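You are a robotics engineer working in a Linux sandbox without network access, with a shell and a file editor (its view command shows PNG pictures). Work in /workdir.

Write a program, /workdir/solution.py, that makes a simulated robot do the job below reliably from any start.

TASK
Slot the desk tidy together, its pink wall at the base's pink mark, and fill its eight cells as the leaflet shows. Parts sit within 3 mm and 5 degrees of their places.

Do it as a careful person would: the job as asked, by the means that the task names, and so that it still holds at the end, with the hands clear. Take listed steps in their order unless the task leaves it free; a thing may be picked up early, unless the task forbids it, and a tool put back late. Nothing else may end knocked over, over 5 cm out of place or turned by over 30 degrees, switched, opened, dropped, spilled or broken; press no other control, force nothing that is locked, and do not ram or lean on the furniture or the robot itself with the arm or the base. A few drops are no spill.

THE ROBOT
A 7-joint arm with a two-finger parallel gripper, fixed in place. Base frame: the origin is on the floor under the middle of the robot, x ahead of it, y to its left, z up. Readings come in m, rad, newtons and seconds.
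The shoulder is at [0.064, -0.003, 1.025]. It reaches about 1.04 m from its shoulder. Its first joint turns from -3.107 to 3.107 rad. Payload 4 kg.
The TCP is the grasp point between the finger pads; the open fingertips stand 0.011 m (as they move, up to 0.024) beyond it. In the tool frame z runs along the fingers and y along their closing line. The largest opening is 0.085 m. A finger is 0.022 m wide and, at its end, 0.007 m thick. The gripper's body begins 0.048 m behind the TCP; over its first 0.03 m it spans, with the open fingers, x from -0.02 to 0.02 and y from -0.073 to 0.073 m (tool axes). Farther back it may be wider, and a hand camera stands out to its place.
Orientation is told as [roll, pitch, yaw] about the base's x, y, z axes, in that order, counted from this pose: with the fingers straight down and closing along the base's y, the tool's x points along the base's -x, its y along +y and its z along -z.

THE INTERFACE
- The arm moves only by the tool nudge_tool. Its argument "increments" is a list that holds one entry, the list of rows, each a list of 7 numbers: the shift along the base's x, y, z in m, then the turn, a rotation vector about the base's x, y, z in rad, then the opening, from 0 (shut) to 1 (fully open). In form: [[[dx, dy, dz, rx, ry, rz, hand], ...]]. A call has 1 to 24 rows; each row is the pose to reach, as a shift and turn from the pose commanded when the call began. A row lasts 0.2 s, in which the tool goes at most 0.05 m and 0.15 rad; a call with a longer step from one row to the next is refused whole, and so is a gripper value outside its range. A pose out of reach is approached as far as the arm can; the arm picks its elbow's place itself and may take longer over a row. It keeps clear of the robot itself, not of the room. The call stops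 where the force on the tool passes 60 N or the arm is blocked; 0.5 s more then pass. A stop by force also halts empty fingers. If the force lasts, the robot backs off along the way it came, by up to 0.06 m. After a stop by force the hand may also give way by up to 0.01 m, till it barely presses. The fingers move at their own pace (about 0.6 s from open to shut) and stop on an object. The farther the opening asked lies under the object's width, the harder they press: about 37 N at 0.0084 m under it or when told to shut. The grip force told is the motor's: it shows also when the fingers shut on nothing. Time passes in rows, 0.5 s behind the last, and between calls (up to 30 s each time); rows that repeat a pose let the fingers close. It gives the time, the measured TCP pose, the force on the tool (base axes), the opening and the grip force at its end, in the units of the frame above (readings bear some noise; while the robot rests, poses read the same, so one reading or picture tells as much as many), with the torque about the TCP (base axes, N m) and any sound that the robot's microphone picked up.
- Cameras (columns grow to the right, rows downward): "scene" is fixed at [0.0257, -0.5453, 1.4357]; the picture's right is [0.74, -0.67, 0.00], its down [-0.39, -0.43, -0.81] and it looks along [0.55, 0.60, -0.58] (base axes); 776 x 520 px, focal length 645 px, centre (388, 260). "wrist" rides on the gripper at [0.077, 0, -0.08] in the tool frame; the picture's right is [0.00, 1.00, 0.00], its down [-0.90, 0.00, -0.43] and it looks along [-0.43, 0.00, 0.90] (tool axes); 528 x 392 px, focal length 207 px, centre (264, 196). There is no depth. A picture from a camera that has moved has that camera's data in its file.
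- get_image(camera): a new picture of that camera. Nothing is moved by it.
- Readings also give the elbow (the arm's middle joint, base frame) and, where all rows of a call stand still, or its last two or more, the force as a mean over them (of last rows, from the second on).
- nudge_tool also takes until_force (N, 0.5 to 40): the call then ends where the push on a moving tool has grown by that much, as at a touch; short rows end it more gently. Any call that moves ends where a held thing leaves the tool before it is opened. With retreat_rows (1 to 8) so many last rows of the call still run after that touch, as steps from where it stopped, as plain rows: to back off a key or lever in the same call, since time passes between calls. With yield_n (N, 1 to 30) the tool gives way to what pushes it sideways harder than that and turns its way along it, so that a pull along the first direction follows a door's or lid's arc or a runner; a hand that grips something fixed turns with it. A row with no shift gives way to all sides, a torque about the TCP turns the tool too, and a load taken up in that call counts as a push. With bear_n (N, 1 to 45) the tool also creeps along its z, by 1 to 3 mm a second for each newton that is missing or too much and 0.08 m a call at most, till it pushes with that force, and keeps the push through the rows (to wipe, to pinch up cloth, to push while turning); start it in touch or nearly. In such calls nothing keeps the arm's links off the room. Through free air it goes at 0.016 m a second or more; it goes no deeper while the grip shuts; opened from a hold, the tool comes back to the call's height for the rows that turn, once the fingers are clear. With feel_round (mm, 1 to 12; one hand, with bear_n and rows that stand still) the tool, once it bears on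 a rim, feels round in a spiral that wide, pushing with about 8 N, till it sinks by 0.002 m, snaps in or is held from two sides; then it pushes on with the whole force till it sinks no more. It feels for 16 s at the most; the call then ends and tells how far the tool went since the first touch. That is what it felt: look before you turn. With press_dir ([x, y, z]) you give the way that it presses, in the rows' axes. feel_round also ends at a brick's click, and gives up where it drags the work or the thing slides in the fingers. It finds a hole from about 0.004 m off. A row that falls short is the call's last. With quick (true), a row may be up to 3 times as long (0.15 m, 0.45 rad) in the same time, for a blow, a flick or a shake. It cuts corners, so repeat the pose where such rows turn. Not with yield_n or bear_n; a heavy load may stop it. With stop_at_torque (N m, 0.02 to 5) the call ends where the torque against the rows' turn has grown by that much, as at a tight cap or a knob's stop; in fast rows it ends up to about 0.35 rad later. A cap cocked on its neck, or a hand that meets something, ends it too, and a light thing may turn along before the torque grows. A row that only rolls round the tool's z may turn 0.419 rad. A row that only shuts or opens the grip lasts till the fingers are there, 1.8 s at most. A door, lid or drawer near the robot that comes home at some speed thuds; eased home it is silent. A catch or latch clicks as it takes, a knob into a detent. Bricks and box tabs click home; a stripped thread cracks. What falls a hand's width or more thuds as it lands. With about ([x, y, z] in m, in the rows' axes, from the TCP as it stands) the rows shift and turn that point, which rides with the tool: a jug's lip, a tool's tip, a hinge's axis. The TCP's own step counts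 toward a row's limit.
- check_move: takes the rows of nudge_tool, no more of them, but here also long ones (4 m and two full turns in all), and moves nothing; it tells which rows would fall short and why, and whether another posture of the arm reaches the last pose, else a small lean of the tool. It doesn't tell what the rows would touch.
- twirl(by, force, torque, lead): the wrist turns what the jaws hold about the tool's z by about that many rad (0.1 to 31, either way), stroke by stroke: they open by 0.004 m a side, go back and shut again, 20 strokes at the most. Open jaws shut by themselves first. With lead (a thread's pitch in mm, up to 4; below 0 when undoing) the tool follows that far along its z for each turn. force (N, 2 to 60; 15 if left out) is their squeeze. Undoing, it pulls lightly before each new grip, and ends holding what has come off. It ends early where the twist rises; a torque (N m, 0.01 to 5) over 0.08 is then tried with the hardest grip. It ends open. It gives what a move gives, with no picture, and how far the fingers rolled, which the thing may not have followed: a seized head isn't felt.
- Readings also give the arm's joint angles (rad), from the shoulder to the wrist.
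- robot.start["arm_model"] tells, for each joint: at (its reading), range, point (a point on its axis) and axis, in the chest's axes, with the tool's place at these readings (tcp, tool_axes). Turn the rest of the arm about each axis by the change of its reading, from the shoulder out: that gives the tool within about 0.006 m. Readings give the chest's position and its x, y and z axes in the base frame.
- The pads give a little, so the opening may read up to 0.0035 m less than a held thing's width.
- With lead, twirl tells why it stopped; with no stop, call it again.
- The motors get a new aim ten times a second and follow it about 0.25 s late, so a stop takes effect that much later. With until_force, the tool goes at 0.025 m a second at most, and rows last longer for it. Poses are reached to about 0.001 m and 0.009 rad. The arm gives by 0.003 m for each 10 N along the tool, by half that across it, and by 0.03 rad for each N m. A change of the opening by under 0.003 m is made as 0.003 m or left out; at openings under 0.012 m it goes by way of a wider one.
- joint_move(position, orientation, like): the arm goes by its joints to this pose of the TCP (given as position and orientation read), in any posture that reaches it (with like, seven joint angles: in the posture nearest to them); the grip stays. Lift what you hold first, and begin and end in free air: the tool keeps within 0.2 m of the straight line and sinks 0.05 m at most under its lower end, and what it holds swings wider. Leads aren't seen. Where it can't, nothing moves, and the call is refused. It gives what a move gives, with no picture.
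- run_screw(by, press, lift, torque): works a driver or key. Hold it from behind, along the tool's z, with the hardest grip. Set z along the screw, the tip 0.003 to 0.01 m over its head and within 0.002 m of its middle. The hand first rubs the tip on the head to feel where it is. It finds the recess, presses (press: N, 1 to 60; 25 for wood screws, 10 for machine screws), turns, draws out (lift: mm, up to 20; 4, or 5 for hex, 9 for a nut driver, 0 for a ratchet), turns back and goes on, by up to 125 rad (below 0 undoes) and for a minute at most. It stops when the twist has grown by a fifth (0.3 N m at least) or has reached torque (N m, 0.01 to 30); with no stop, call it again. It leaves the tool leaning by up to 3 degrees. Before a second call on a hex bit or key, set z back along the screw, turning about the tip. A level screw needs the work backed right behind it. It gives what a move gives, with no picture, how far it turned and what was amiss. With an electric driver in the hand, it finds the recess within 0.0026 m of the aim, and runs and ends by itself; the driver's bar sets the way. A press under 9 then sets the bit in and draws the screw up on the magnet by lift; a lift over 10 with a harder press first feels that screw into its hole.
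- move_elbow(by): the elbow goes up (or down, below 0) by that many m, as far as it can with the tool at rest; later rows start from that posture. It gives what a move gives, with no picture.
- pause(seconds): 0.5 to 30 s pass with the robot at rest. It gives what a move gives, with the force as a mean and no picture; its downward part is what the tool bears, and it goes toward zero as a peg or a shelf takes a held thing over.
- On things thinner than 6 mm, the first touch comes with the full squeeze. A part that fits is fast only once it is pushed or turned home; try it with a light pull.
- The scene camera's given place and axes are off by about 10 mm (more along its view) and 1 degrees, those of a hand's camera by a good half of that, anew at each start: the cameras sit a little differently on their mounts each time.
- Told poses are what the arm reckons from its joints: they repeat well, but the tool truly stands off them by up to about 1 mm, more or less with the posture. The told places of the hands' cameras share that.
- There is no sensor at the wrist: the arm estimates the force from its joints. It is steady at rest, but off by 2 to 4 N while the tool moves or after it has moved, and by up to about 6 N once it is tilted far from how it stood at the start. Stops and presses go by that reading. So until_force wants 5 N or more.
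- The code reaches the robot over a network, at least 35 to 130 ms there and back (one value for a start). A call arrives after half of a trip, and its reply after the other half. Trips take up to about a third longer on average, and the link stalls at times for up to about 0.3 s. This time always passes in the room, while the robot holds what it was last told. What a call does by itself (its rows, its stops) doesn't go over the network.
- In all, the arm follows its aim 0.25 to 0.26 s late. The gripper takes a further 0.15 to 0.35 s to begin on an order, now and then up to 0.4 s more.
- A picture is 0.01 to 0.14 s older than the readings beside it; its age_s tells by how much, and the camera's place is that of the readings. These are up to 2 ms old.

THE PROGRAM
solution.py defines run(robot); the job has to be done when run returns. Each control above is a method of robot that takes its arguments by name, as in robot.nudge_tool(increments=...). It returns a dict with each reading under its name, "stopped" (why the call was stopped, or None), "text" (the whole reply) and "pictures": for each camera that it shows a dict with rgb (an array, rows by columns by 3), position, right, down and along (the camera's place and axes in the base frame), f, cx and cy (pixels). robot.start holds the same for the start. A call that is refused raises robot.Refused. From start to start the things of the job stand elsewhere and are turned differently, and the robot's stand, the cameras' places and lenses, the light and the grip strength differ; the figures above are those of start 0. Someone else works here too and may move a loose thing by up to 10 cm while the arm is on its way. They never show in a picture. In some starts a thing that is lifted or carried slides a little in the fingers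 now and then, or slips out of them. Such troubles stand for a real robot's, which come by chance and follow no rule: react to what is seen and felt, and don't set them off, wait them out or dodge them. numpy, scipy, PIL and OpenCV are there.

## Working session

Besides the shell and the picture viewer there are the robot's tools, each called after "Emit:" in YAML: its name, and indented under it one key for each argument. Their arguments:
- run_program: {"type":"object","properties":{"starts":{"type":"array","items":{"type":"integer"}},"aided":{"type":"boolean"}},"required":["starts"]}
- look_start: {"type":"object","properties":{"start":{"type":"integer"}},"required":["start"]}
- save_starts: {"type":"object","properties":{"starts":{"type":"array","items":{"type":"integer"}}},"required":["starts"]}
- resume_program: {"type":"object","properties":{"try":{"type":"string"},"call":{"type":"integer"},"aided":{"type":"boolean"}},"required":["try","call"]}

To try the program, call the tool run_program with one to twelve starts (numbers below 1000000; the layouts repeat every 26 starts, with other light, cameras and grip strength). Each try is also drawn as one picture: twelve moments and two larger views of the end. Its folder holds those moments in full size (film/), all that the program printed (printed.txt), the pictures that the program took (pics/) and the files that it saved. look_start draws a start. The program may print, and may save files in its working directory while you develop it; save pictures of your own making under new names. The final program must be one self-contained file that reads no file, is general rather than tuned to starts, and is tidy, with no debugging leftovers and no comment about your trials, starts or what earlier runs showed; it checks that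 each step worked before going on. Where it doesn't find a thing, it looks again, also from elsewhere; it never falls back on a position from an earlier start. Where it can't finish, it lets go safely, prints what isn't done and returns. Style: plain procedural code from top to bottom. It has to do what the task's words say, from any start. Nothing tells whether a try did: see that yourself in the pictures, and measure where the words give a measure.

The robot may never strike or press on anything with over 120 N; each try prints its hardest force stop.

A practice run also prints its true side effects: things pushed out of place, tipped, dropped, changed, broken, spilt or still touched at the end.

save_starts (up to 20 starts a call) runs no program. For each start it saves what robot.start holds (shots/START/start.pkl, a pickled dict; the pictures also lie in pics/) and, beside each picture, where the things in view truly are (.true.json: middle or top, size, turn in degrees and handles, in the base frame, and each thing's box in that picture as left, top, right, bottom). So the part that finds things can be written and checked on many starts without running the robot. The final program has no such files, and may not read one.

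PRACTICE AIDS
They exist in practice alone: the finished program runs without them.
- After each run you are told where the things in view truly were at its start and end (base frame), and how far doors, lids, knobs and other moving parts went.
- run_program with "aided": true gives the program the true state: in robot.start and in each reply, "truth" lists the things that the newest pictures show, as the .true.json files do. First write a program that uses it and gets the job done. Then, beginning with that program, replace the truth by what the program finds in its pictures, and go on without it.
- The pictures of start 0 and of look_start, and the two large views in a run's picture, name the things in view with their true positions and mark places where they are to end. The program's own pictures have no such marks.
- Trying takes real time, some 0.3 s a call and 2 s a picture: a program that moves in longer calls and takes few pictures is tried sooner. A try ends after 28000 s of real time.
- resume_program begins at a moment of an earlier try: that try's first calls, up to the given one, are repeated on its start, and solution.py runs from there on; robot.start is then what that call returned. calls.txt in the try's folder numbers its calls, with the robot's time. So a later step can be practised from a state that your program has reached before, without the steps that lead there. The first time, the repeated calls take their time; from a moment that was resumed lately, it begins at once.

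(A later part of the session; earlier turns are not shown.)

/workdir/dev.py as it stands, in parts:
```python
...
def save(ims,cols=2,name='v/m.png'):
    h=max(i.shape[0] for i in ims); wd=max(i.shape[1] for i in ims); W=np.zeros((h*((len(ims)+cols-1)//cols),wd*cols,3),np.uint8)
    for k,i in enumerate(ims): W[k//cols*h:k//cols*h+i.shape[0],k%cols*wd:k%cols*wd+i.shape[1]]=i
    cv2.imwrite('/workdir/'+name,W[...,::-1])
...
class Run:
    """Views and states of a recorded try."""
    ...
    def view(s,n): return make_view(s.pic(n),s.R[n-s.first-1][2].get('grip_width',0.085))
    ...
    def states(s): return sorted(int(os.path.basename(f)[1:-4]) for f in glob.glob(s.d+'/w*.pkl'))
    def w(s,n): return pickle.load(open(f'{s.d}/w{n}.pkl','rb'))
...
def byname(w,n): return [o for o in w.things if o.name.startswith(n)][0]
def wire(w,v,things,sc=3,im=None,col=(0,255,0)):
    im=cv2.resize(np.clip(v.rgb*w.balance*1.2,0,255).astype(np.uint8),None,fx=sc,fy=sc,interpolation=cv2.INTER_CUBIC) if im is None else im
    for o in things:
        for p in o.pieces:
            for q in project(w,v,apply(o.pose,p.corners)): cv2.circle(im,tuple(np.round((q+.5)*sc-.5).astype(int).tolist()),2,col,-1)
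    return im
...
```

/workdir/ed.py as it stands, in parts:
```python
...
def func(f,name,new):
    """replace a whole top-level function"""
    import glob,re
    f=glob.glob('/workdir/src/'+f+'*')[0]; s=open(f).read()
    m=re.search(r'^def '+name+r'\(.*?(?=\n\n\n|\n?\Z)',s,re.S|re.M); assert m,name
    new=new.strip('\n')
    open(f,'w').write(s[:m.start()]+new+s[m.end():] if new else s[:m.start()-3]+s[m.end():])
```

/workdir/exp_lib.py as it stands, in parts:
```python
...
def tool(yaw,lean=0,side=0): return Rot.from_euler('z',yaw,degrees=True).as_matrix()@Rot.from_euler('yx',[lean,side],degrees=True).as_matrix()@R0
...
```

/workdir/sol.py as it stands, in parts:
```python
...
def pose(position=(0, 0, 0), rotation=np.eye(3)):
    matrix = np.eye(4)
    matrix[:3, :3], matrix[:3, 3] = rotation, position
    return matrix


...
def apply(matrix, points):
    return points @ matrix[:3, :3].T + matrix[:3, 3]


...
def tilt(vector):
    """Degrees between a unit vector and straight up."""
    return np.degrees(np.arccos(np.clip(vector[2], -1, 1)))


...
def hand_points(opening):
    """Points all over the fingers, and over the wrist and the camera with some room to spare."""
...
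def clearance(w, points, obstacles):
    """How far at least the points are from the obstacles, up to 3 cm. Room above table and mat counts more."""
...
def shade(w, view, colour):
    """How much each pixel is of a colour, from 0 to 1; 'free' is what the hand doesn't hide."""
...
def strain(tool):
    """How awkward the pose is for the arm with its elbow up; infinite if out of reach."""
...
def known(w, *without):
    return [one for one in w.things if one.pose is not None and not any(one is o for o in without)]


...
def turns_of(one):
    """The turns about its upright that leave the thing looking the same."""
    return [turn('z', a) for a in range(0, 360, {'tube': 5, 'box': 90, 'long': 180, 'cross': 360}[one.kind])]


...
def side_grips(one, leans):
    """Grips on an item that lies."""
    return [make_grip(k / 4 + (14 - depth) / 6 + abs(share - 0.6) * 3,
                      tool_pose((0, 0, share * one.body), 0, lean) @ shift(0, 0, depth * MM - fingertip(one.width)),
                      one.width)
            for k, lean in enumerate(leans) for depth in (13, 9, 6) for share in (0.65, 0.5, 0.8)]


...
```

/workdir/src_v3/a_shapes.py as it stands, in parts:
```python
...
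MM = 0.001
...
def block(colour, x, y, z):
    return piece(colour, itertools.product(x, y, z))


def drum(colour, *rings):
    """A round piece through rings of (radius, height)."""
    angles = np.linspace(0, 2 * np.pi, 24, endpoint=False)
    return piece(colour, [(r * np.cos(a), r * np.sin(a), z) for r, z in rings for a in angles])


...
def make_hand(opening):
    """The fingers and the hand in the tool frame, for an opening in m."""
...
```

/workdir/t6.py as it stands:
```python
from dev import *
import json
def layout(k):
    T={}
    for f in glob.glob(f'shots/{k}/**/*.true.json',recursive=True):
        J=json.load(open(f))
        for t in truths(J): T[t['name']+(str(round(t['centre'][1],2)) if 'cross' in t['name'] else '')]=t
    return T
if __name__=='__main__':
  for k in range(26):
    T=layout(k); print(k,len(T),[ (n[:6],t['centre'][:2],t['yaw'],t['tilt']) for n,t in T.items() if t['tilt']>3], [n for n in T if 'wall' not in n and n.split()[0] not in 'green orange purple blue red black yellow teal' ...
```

```bash
cd /workdir; grep -E "pick|SETBACK|located" runs/026_start213/log.txt | awk '$1>70' | sed 's/  */ /g' | cut -c1-170; echo; grep -E "cross wall 5" runs/026_start214/log.txt | sed 's/  */ /g' | cut -c1-150 | head; cat r9.py r10.py; cat x_drop.py
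```

```text
 77 SETBACK the teal wall slipped out of the fingers
 90 located teal wall [659.8 295.4 783.5] 
 90 pick teal wall at [659.6 295.4 756. ] grip [ 0. 0. 61.5] lean 0 spin 90 open 0.026 seat
 98 SETBACK the teal wall slipped out of the fingers
 111 located teal wall [635.6 295.9 771.7] 
 122 located teal wall [635.4 296. 771.4] 
 122 pick orange box at [493.5 244. 746. ] grip [ 0. 0. 91.2] lean 0 spin 7 open 0.056 [458. 218. 746.8]
 135 pick orange box at [458. 218. 746.8] grip [ 0. 0. 91.2] lean 0 spin 0 open 0.056 [458. 218. 746.8]
 148 pick orange box at [458. 218. 746.8] grip [ 0. 0. 91.2] lean 0 spin 0 open 0.056 [458. 218. 746.8]
 161 pick orange box at [458. 218. 746.8] grip [ 0. 0. 91.2] lean 0 spin 0 open 0.056 [458. 218. 746.8]
 184 located teal wall [635.3 295.9 771.5] 
 184 pick orange box at [458. 218. 746.8] grip [ 0. 0. 91.2] lean 0 spin 0 open 0.056 [458. 218. 746.8]
 197 pick orange box at [458. 218. 746.8] grip [ 0. 0. 91.2] lean 0 spin 0 open 0.056 [458. 218. 746.8]
 205 SETBACK the orange box slipped out of the fingers
 218 located orange box [457. 217.9 796. ] 
 218 pick orange box at [457. 217.9 746. ] grip [ 0. 0. 91.2] lean 0 spin 0 open 0.056 [458. 218. 746.8]
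 241 located teal wall [635.3 296.1 771.5] 
 241 pick orange box at [458. 218. 746.8] grip [ 0. 0. 91.2] lean 0 spin 0 open 0.056 [458. 218. 746.8]
 254 pick orange box at [458. 218. 746.8] grip [ 0. 0. 91.2] lean 0 spin 0 open 0.056 [458. 218. 746.8]
 267 pick orange box at [458. 218. 746.8] grip [ 0. 0. 91.2] lean 0 spin 0 open 0.056 [458. 218. 746.8]
 280 pick orange box at [458. 218. 746.8] grip [ 0. 0. 91.2] lean 0 spin 0 open 0.056 [458. 218. 746.8]
 303 located teal wall [635.4 295.9 771.6] 

 25 located cross wall 5 [ 608.2 -226. 787.5] 
 186 == ADVANCE cross wall 5 t 319.1 cpu 35
 186 misfit cross wall 5 115.18 [ 74.4 -337.4 -7.5 6.1 -6.7 -178.5] 
 186 SETBACK there is no room to take the cross wall 5
 189 == ADVANCE cross wall 5 t 325.4 cpu 37
 189 misfit cross wall 5 115.19 [ 75. -337.3 -7.5 6.1 -6.7 -178.4] 
 189 SETBACK there is no room to take the cross wall 5
 192 == ADVANCE cross wall 5 t 329.7 cpu 38
 192 misfit cross wall 5 115.22 [ 74.6 -337.5 -7.5 6.1 -6.7 -178.5] 
 192 SETBACK there is no room to take the cross wall 5
"""Monte Carlo: can a flat wall be stood up?"""
from t8 import *
R=np.random.default_rng(int(sys.argv[1])); res=[]; ims=[]
for it in range(int(sys.argv[2])):
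    k=R.choice([0,1,2,3,4,5,6,7,8,9,10,11,12]); w,P=world(k); j=R.integers(8); o=P[j]
    for q in P[:j]: q.pose=w.base.pose@q.seat; q.placed=True
    a=o.pose[:3,3]; b=(w.base.pose@o.seat)[:3,3]; obs=known(w,o)+w.scenery[2:]
    for _ in range(300):
        c=a+(b-a)*R.random()**2+R.normal(0,0.035,3); o.pose=shift(c[0],c[1],0.749)@turn('z',heading(o.seat[:,0])+R.normal(0,20))@turn('x',R.choice([90,-90]))@pose(-o.middle)
        pts=np.vstack([np.linspace(p,q,20) for p,q in itertools.combinations(o.corners[::7],2)])
        if clearance(w,apply(o.pose,pts),obs)>0.002 and beyond_mat(w,c)<-0.01: break
    else: continue
    t0=time.time(); line=chain(w,o,False); print(k,o.name,((c-w.base.pose[:3,3])[:2]).round(2),round(time.time()-t0),' '.join(line)[:230],flush=True)
from t8 import *
for k,j,c in ((6,4,(-0.02,-0.17)),(2,2,(0.12,0.05)),(6,0,(-0.09,0.22))):
    w,P=world(k); o=P[j]
    for q in P[:j]: q.pose=w.base.pose@q.seat; q.placed=True
    o.pose=shift(w.base.pose[0,3]+c[0],w.base.pose[1,3]+c[1],0.749)@turn('z',heading(o.seat[:,0]))@turn('x',90)@pose(-o.middle)
    obs=known(w,o)+w.scenery; starts=[(0,o.pose@t) for t in turns_of(o)]
    G=span_grips(o); ok=[g for g in G if best_station(w,o,starts,g.reach,g.opening,obs,0.009)[1] is not None]
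    places=rack_places(w,o); NG=edge_grips(o,[0],[0],(45,-45))
    goals=[(min(best_station(w,o,[p],g.reach,g.opening,known(w,o)+w.scenery[1:],0.012)[0] for g in NG),p[1]) for p in places]; goals=[g for g in goals if g[0]<np.inf]
    print(o.name,len(G),len(ok),len(places),len(goals),[round(best_station(w,o,goals,g.tool,g.opening,obs,0.012)[0],1) for g in ok][:10])
    print([round(clearance(w,apply(places[0][1]@g.reach,hand_points(g.opening)),known(w,o)+w.scenery[1:])*1000,1) for g in NG],[round(strain(places[0][1]@g.reach),1) for g in NG],[(places[0][1]@g.reach)[2,1:3].round(2) for g in NG])
# practice only: lets go of each part once on its way, to exercise the recovery
KINDS=('long','cross'); LAST=9
_pick0=pick; _dropped=set(); _rng=[None]
def pick(w,one,way):
    _pick0(w,one,way)
    if _rng[0] is None: _rng[0]=np.random.default_rng(int(w.reply['clock']*1000))
    R=_rng[0]
    if one.kind in KINDS and one.name not in _dropped and R.random()<0.7:
        _dropped.add(one.name)
        goal=way.goal@w.grip; up=upright_path(w,w.aim); down=upright_path(w,goal)[::-1]
        path=[p for a,b in zip(up,up[1:]) for p in between(a,b,0.02)]+[raised(w,p,load_of(w)) for p in between(up[-1],down[0],0.02)]
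        k=R.integers(2,len(path)); drive(w,path[:k+1]); _log('LETGO',one.name,k,len(path))
        set_opening(w,way.grip.width+0.012); set_opening(w,0,0.0001); check_grip(w)
def work(w):
    while not w.held:
        one=next_part(w)
        if not one or one is w.base or one.moves>=MOST_MOVES or (LAST<17 and one is w.things[LAST]): return
        attempt(w,advance,one)
```

View /workdir/runs/026_start213/film.png

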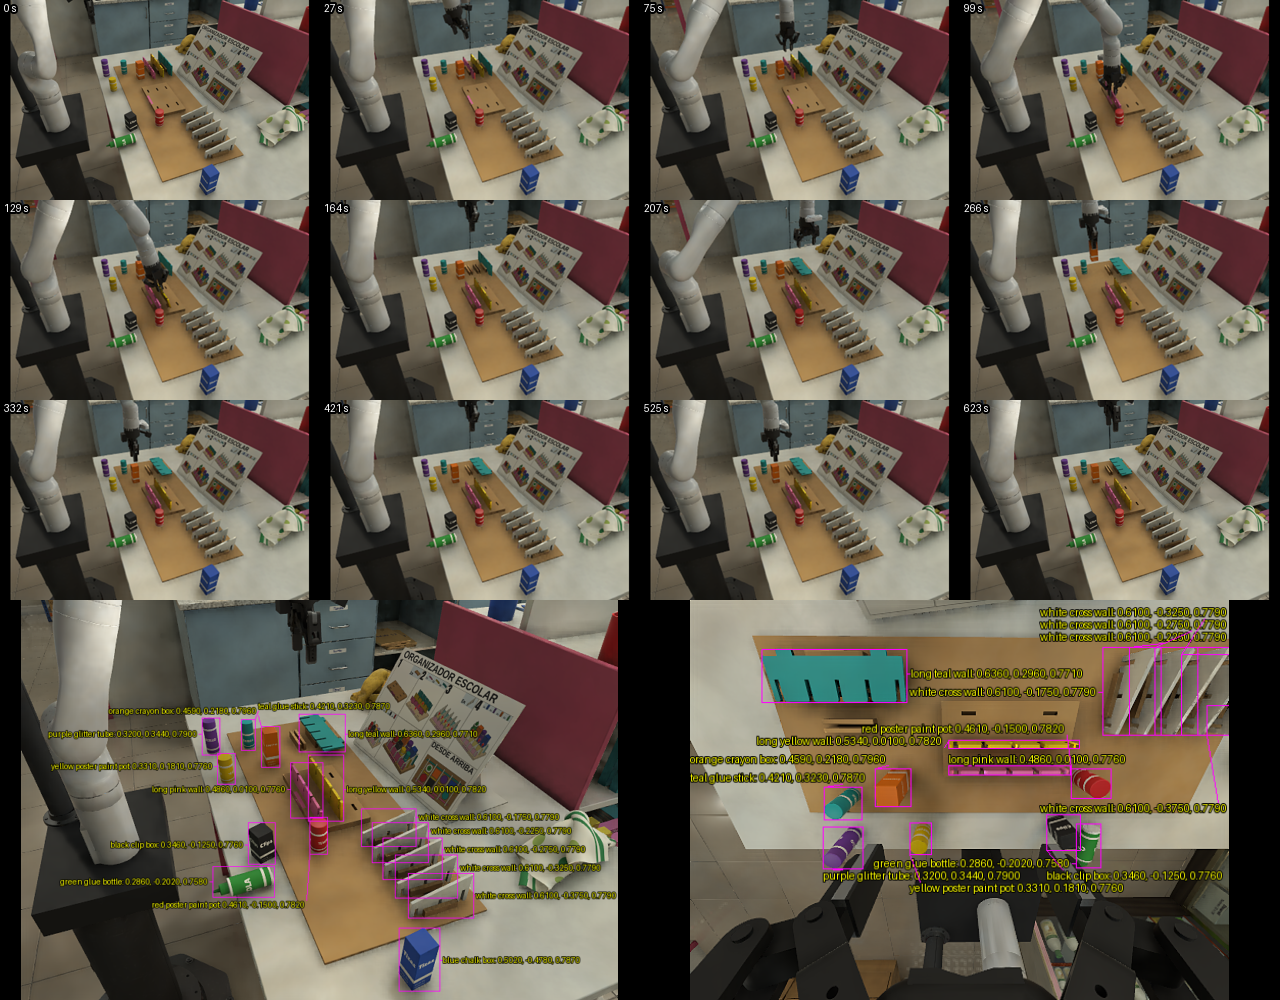

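```bash
cd /workdir; cat t8.py; python -c "import mujoco" ; cat > s1.py <<'E'
from dev import *
r=Run('runs/025_start46'); print(r.states()[-22:-15]); w=r.w(273); o=byname(w,'orange'); print(o.pose, w.base.pose[:3,3])
obs=known(w,o)+w.scenery; starts=[(0,o.pose@t) for t in turns_of(o)]
for lean in (90,-90,105,-105,120,-120,135,-135,150):
  for g in side_grips(o,[lean])[:3]:
    print(lean,g.tool[:3,3].round(3),[(round(tilt(-(p@g.reach)[:3,2])),round(strain(p@g.reach),1),round(clearance(w,apply(p@g.reach,hand_points(g.opening)),obs)*1000)) for _,p in starts if (p@g.reach)[2,2]<-0.45])
E
python s1.py
```

```text
from dev import *
from t6 import layout
def world(k):
    T=layout(k); pk=T['long pink wall']['centre']; bx,by=pk[0]-0.025,pk[1]-0.285
    w=SimpleNamespace(table=0.74,mat=0.746,held=None); w.base=make_base(); w.base.pose=shift(bx,by,0.761); w.base.placed=True
    P=make_parts(); w.things=[w.base]+P
    for o in P:
        if o.kind=='long': o.pose=shift(*T[f'long {o.colour} wall']['centre'][:2],0.755)@turn('z',90)
        elif o.kind=='cross': o.pose=shift(bx+0.075,by-0.135-0.05*int(o.name[-1]),0.746)
        else:
            t=[t for n,t in T.items() if n.split()[0]==o.colour and 'wall' not in n][0]
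            if t['tilt']>45:
                want=180 if t['centre'][0]<0.5 else -90
                a=want+(t['yaw']-want+45)%90-45
                o.pose=shift(*t['centre'])@turn('z',a)@turn('y',90)@shift(0,0,-o.top/2)
            else: o.pose=shift(*t['centre'])@turn('y',-t['tilt'])@turn('z',t['yaw'])@shift(0,0,-o.top/2)
    w.scenery=make_scenery(w,shift(bx,by,0.746),318,836)
    return w,P
def desc(w,o,way):
    s,G,e,seat=way.start,way.grip,way.goal,way.seating; g=G.tool; ob=known(w,o)+w.scenery
    a=clearance(w,apply(s@G.reach,hand_points(G.opening)),ob); b=clearance(w,apply(e@g,hand_points(slight_opening(o) if seat else G.opening)),ob)
    n=to_numbers(s@G.reach); m=to_numbers(e@g)
    return f"{o.name[:6] if o.kind!='cross' else 'X'}{'' if seat else '>>'}[{g[0,3]*1000:.0f},{(o.top-g[2,3])*1000:.0f},L{tilt(-g[:3,2]):.0f} o{G.opening*1000:.0f} s{np.degrees(n[5]):.0f}/{np.degrees(m[5]):.0f} c{a*1000:.0f}/{b*1000:.1f}]"
def chain(w,o,show):
    line=[]
    for it in range(6):
        way=plan_step(w,o); m=o
        if not way:
            line.append('BLOCK')
            m,way=plan_clearing(w,o,plan_step)
            if not way: line.append('FAIL '+o.name); break
        if not way.seating or show or it>0: line.append(desc(w,m,way)+('' if way.seating else str((way.goal[:2,3]-w.base.pose[:2,3]).round(2).tolist())))
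        m.pose=way.goal
        if way.seating: o.placed=True; break
    else: line.append('LOOP')
    return line
if __name__=='__main__':
  for k in map(int,sys.argv[1:]):
    w,P=world(k); t0=time.time(); line=[]
    n=[len(lookouts(w,w.base.pose[:,3],L)) for L in (CLOSE_LOOKS,ROUND_LOOKS,WIDE_LOOKS)]
    for o in P:
        line+=chain(w,o,k==0)
        o.pose=w.base.pose@o.seat
    print(k,round(time.time()-t0),n,' '.join(line),flush=True)
[220, 228, 247, 260, 270, 273, 276]
[[ 0.67 -0.1  -0.74  0.48]
 [-0.07 -1.    0.07  0.  ]
 [-0.74  0.01 -0.67  0.83]
 [ 0.    0.    0.    1.  ]] [0.53 0.01 0.76]
90 [-0.01  0.    0.07] [(42, inf, 20)]
90 [-0.01  0.    0.05] [(42, inf, 15)]
90 [-0.01  0.    0.08] [(42, inf, 21)]
-90 [0.01 0.   0.07] [(42, inf, 20)]
-90 [0.01 0.   0.05] [(42, inf, 15)]
-90 [0.01 0.   0.08] [(42, inf, 21)]
105 [-0.01  0.    0.06] [(27, inf, 18)]
105 [-0.01  0.    0.05] [(27, inf, 15)]
105 [-0.01  0.    0.08] [(27, inf, 28)]
-105 [0.01 0.   0.06] [(27, inf, 18)]
-105 [0.01 0.   0.05] [(27, inf, 15)]
-105 [0.01 0.   0.08] [(27, inf, 28)]
120 [-0.01  0.    0.06] [(12, inf, 19)]
120 [-0.01  0.    0.04] [(12, inf, 16)]
120 [-0.01  0.    0.07] [(12, inf, 30)]
-120 [0.01 0.   0.06] [(12, inf, 19)]
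-120 [0.01 0.   0.04] [(12, inf, 16)]
-120 [0.01 0.   0.07] [(12, inf, 30)]
135 [-0.01  0.    0.06] [(3, inf, 19), (62, np.float64(0.2), -7), (61, np.float64(0.3), -7)]
135 [-0.01  0.    0.04] [(3, inf, 17), (62, np.float64(0.3), -1), (61, np.float64(0.3), -1)]
135 [-0.01  0.    0.07] [(3, inf, 29), (62, np.float64(0.2), -16), (61, np.float64(0.2), -13)]
-135 [0.01 0.   0.06] [(61, np.float64(0.5), -7), (3, np.float64(0.0), 19), (62, np.float64(0.5), -7)]
-135 [0.01 0.   0.04] [(61, np.float64(0.5), -1), (3, np.float64(0.0), 17), (62, np.float64(0.5), -1)]
-135 [0.01 0.   0.07] [(61, np.float64(0.5), -9), (3, np.float64(0.1), 29), (62, np.float64(0.5), -9)]
150 [-0.01  0.    0.06] [(18, inf, 14), (55, np.float64(0.3), -5), (54, np.float64(0.3), -4)]
150 [-0.01  0.    0.04] [(18, inf, 12), (55, np.float64(0.3), -1), (54, np.float64(0.3), -1)]
150 [-0.01  0.    0.07] [(18, inf, 19), (55, np.float64(0.3), -8), (54, np.float64(0.3), -7)]
```

View /workdir/runs/026_start201/film.png

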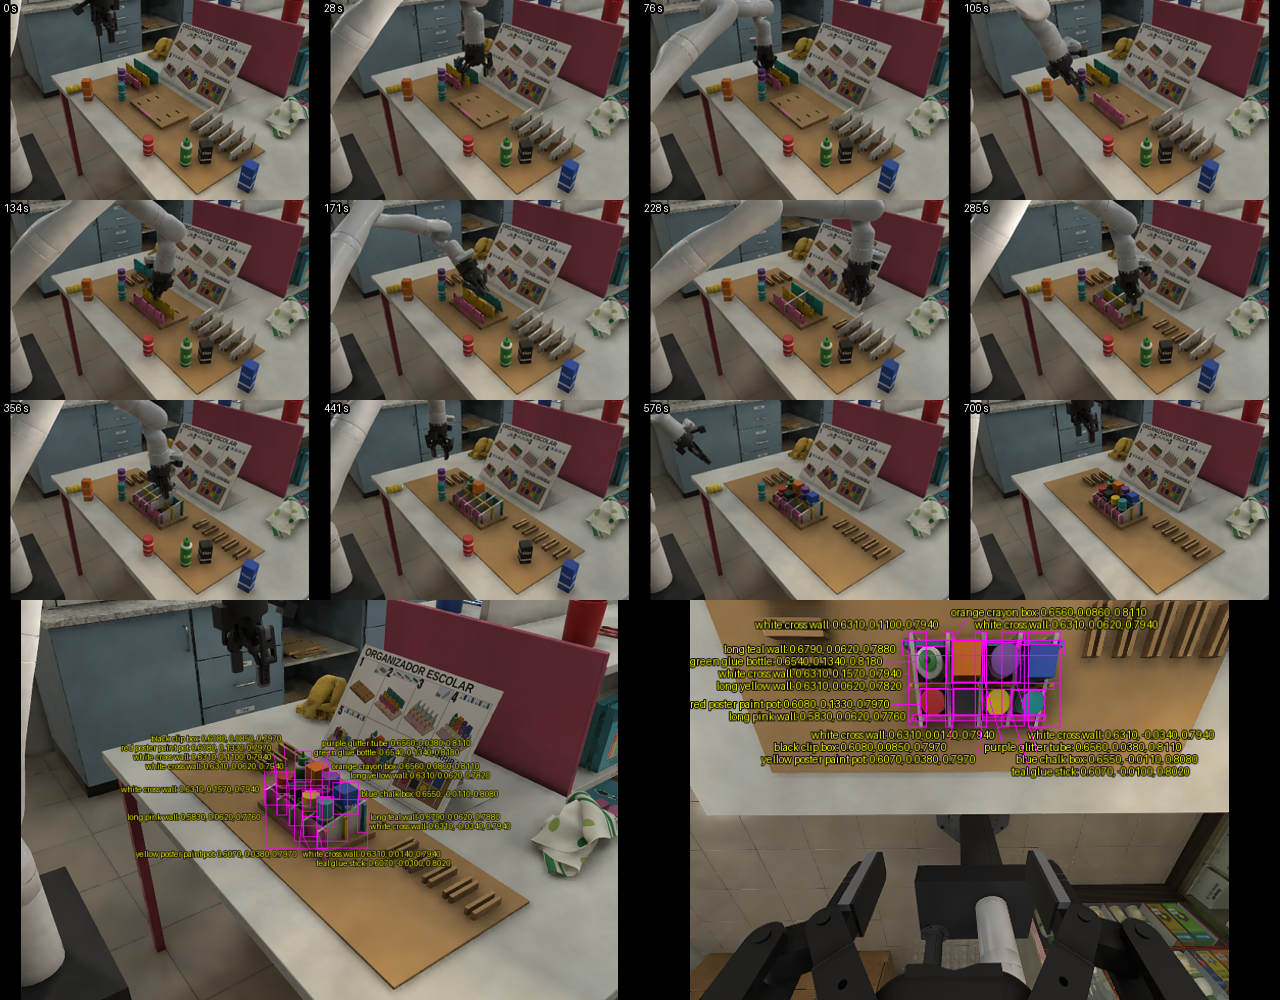

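```bash
cd /workdir; cat > s2.py <<'E'
from dev import *
r=Run('runs/026_start209'); w=r.w(r.states()[0]); v=r.view(30); o=byname(w,'purple')
im=wire(w,v,[o],sc=2); fr=cv2.resize(shade(w,v,'free'),None,fx=2,fy=2); im[(fr>0.2)&(fr<0.8)]=(255,255,0)
save([im],1)
E
python s2.py
```

```text
(no output)
```

View /workdir/v/m.png

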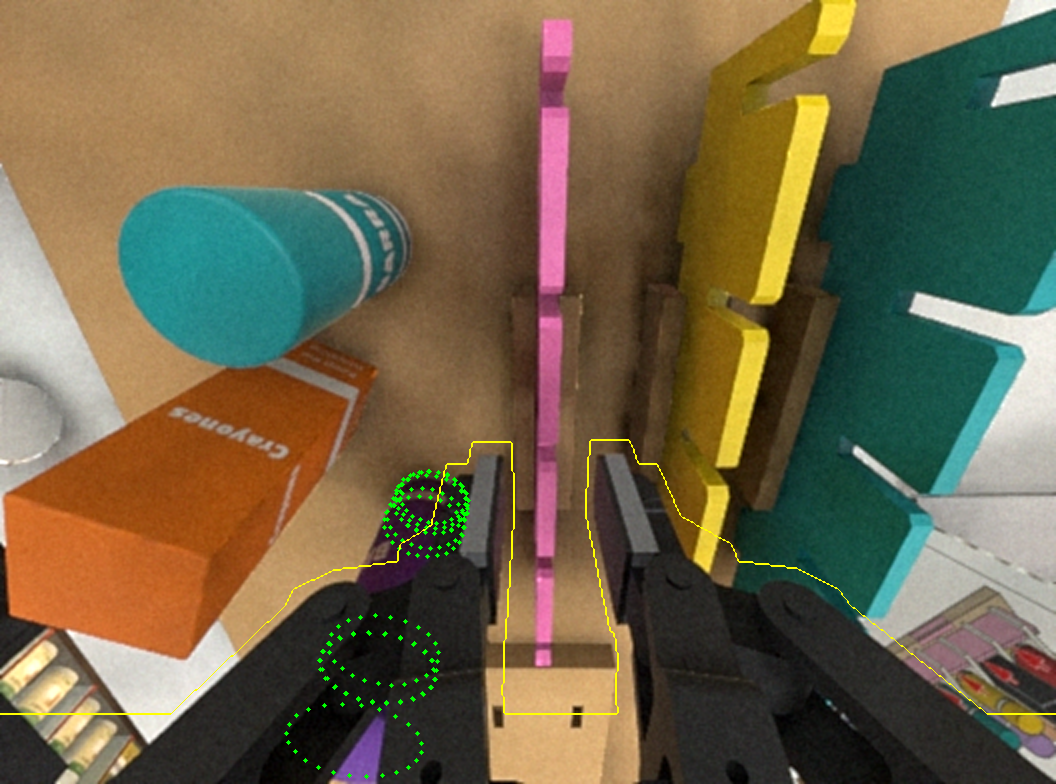

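```bash
cd /workdir; cat ed.py; cat > p1.py <<'E'
from ed import *
# ---- shapes
func('a','hand_points','''def points_on(pieces, spacing):
    """Points all over and through some pieces."""
    lines = np.vstack([np.linspace(a, b, int(np.linalg.norm(b - a) / spacing) + 2)
                       for part in pieces for a, b in itertools.combinations(part.corners, 2)])
    spread = np.unique(np.round(lines / spacing / 1.5), axis=0, return_index=True)[1]
    return np.vstack([part.corners for part in pieces] + [lines[spread]])


@functools.lru_cache
def hand_points(opening):
    """Points all over the fingers, and over the wrist and the camera with some room to spare."""
    bulk = [drum('hand', (48, -80), (55, -130), (55, -340)), block('hand', (-66, -35), (-28, 28), (-133, -67)),
            block('hand', (30, 111), (-30, 30), (-128, -67)), block('hand', (0, 93), (-53, 53), (-178, -122))]
    return np.vstack([points_on(make_hand(opening).pieces, 4 * MM), points_on(bulk, 14 * MM)])
''')
E
python p1.py; grep -n "lru_cache" -A3 src/a_shapes.py
```

```text
def sub(f,a,b,n=1):
    import glob
    f=glob.glob('/workdir/src/'+f+'*')[0] if len(f)==1 else '/workdir/'+f
    s=open(f).read(); assert s.count(a)>=1,(f,a); assert n!=1 or s.count(a)==1,('many',a); open(f,'w').write(s.replace(a,b))
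def func(f,name,new):
    """replace a whole top-level function"""
    import glob,re
    f=glob.glob('/workdir/src/'+f+'*')[0]; s=open(f).read()
    m=re.search(r'^def '+name+r'\(.*?(?=\n\n\n|\n?\Z)',s,re.S|re.M); assert m,name
    new=new.strip('\n')
    open(f,'w').write(s[:m.start()]+new+s[m.end():] if new else s[:m.start()-3]+s[m.end():])
203:@functools.lru_cache
204-def points_on(pieces, spacing):
205-    """Points all over and through some pieces."""
206-    lines = np.vstack([np.linspace(a, b, int(np.linalg.norm(b - a) / spacing) + 2)
--
212:@functools.lru_cache
213-def hand_points(opening):
214-    """Points all over the fingers, and over the wrist and the camera with some room to spare."""
215-    bulk = [drum('hand', (48, -80), (55, -130), (55, -340)), block('hand', (-66, -35), (-28, 28), (-133, -67)),
```

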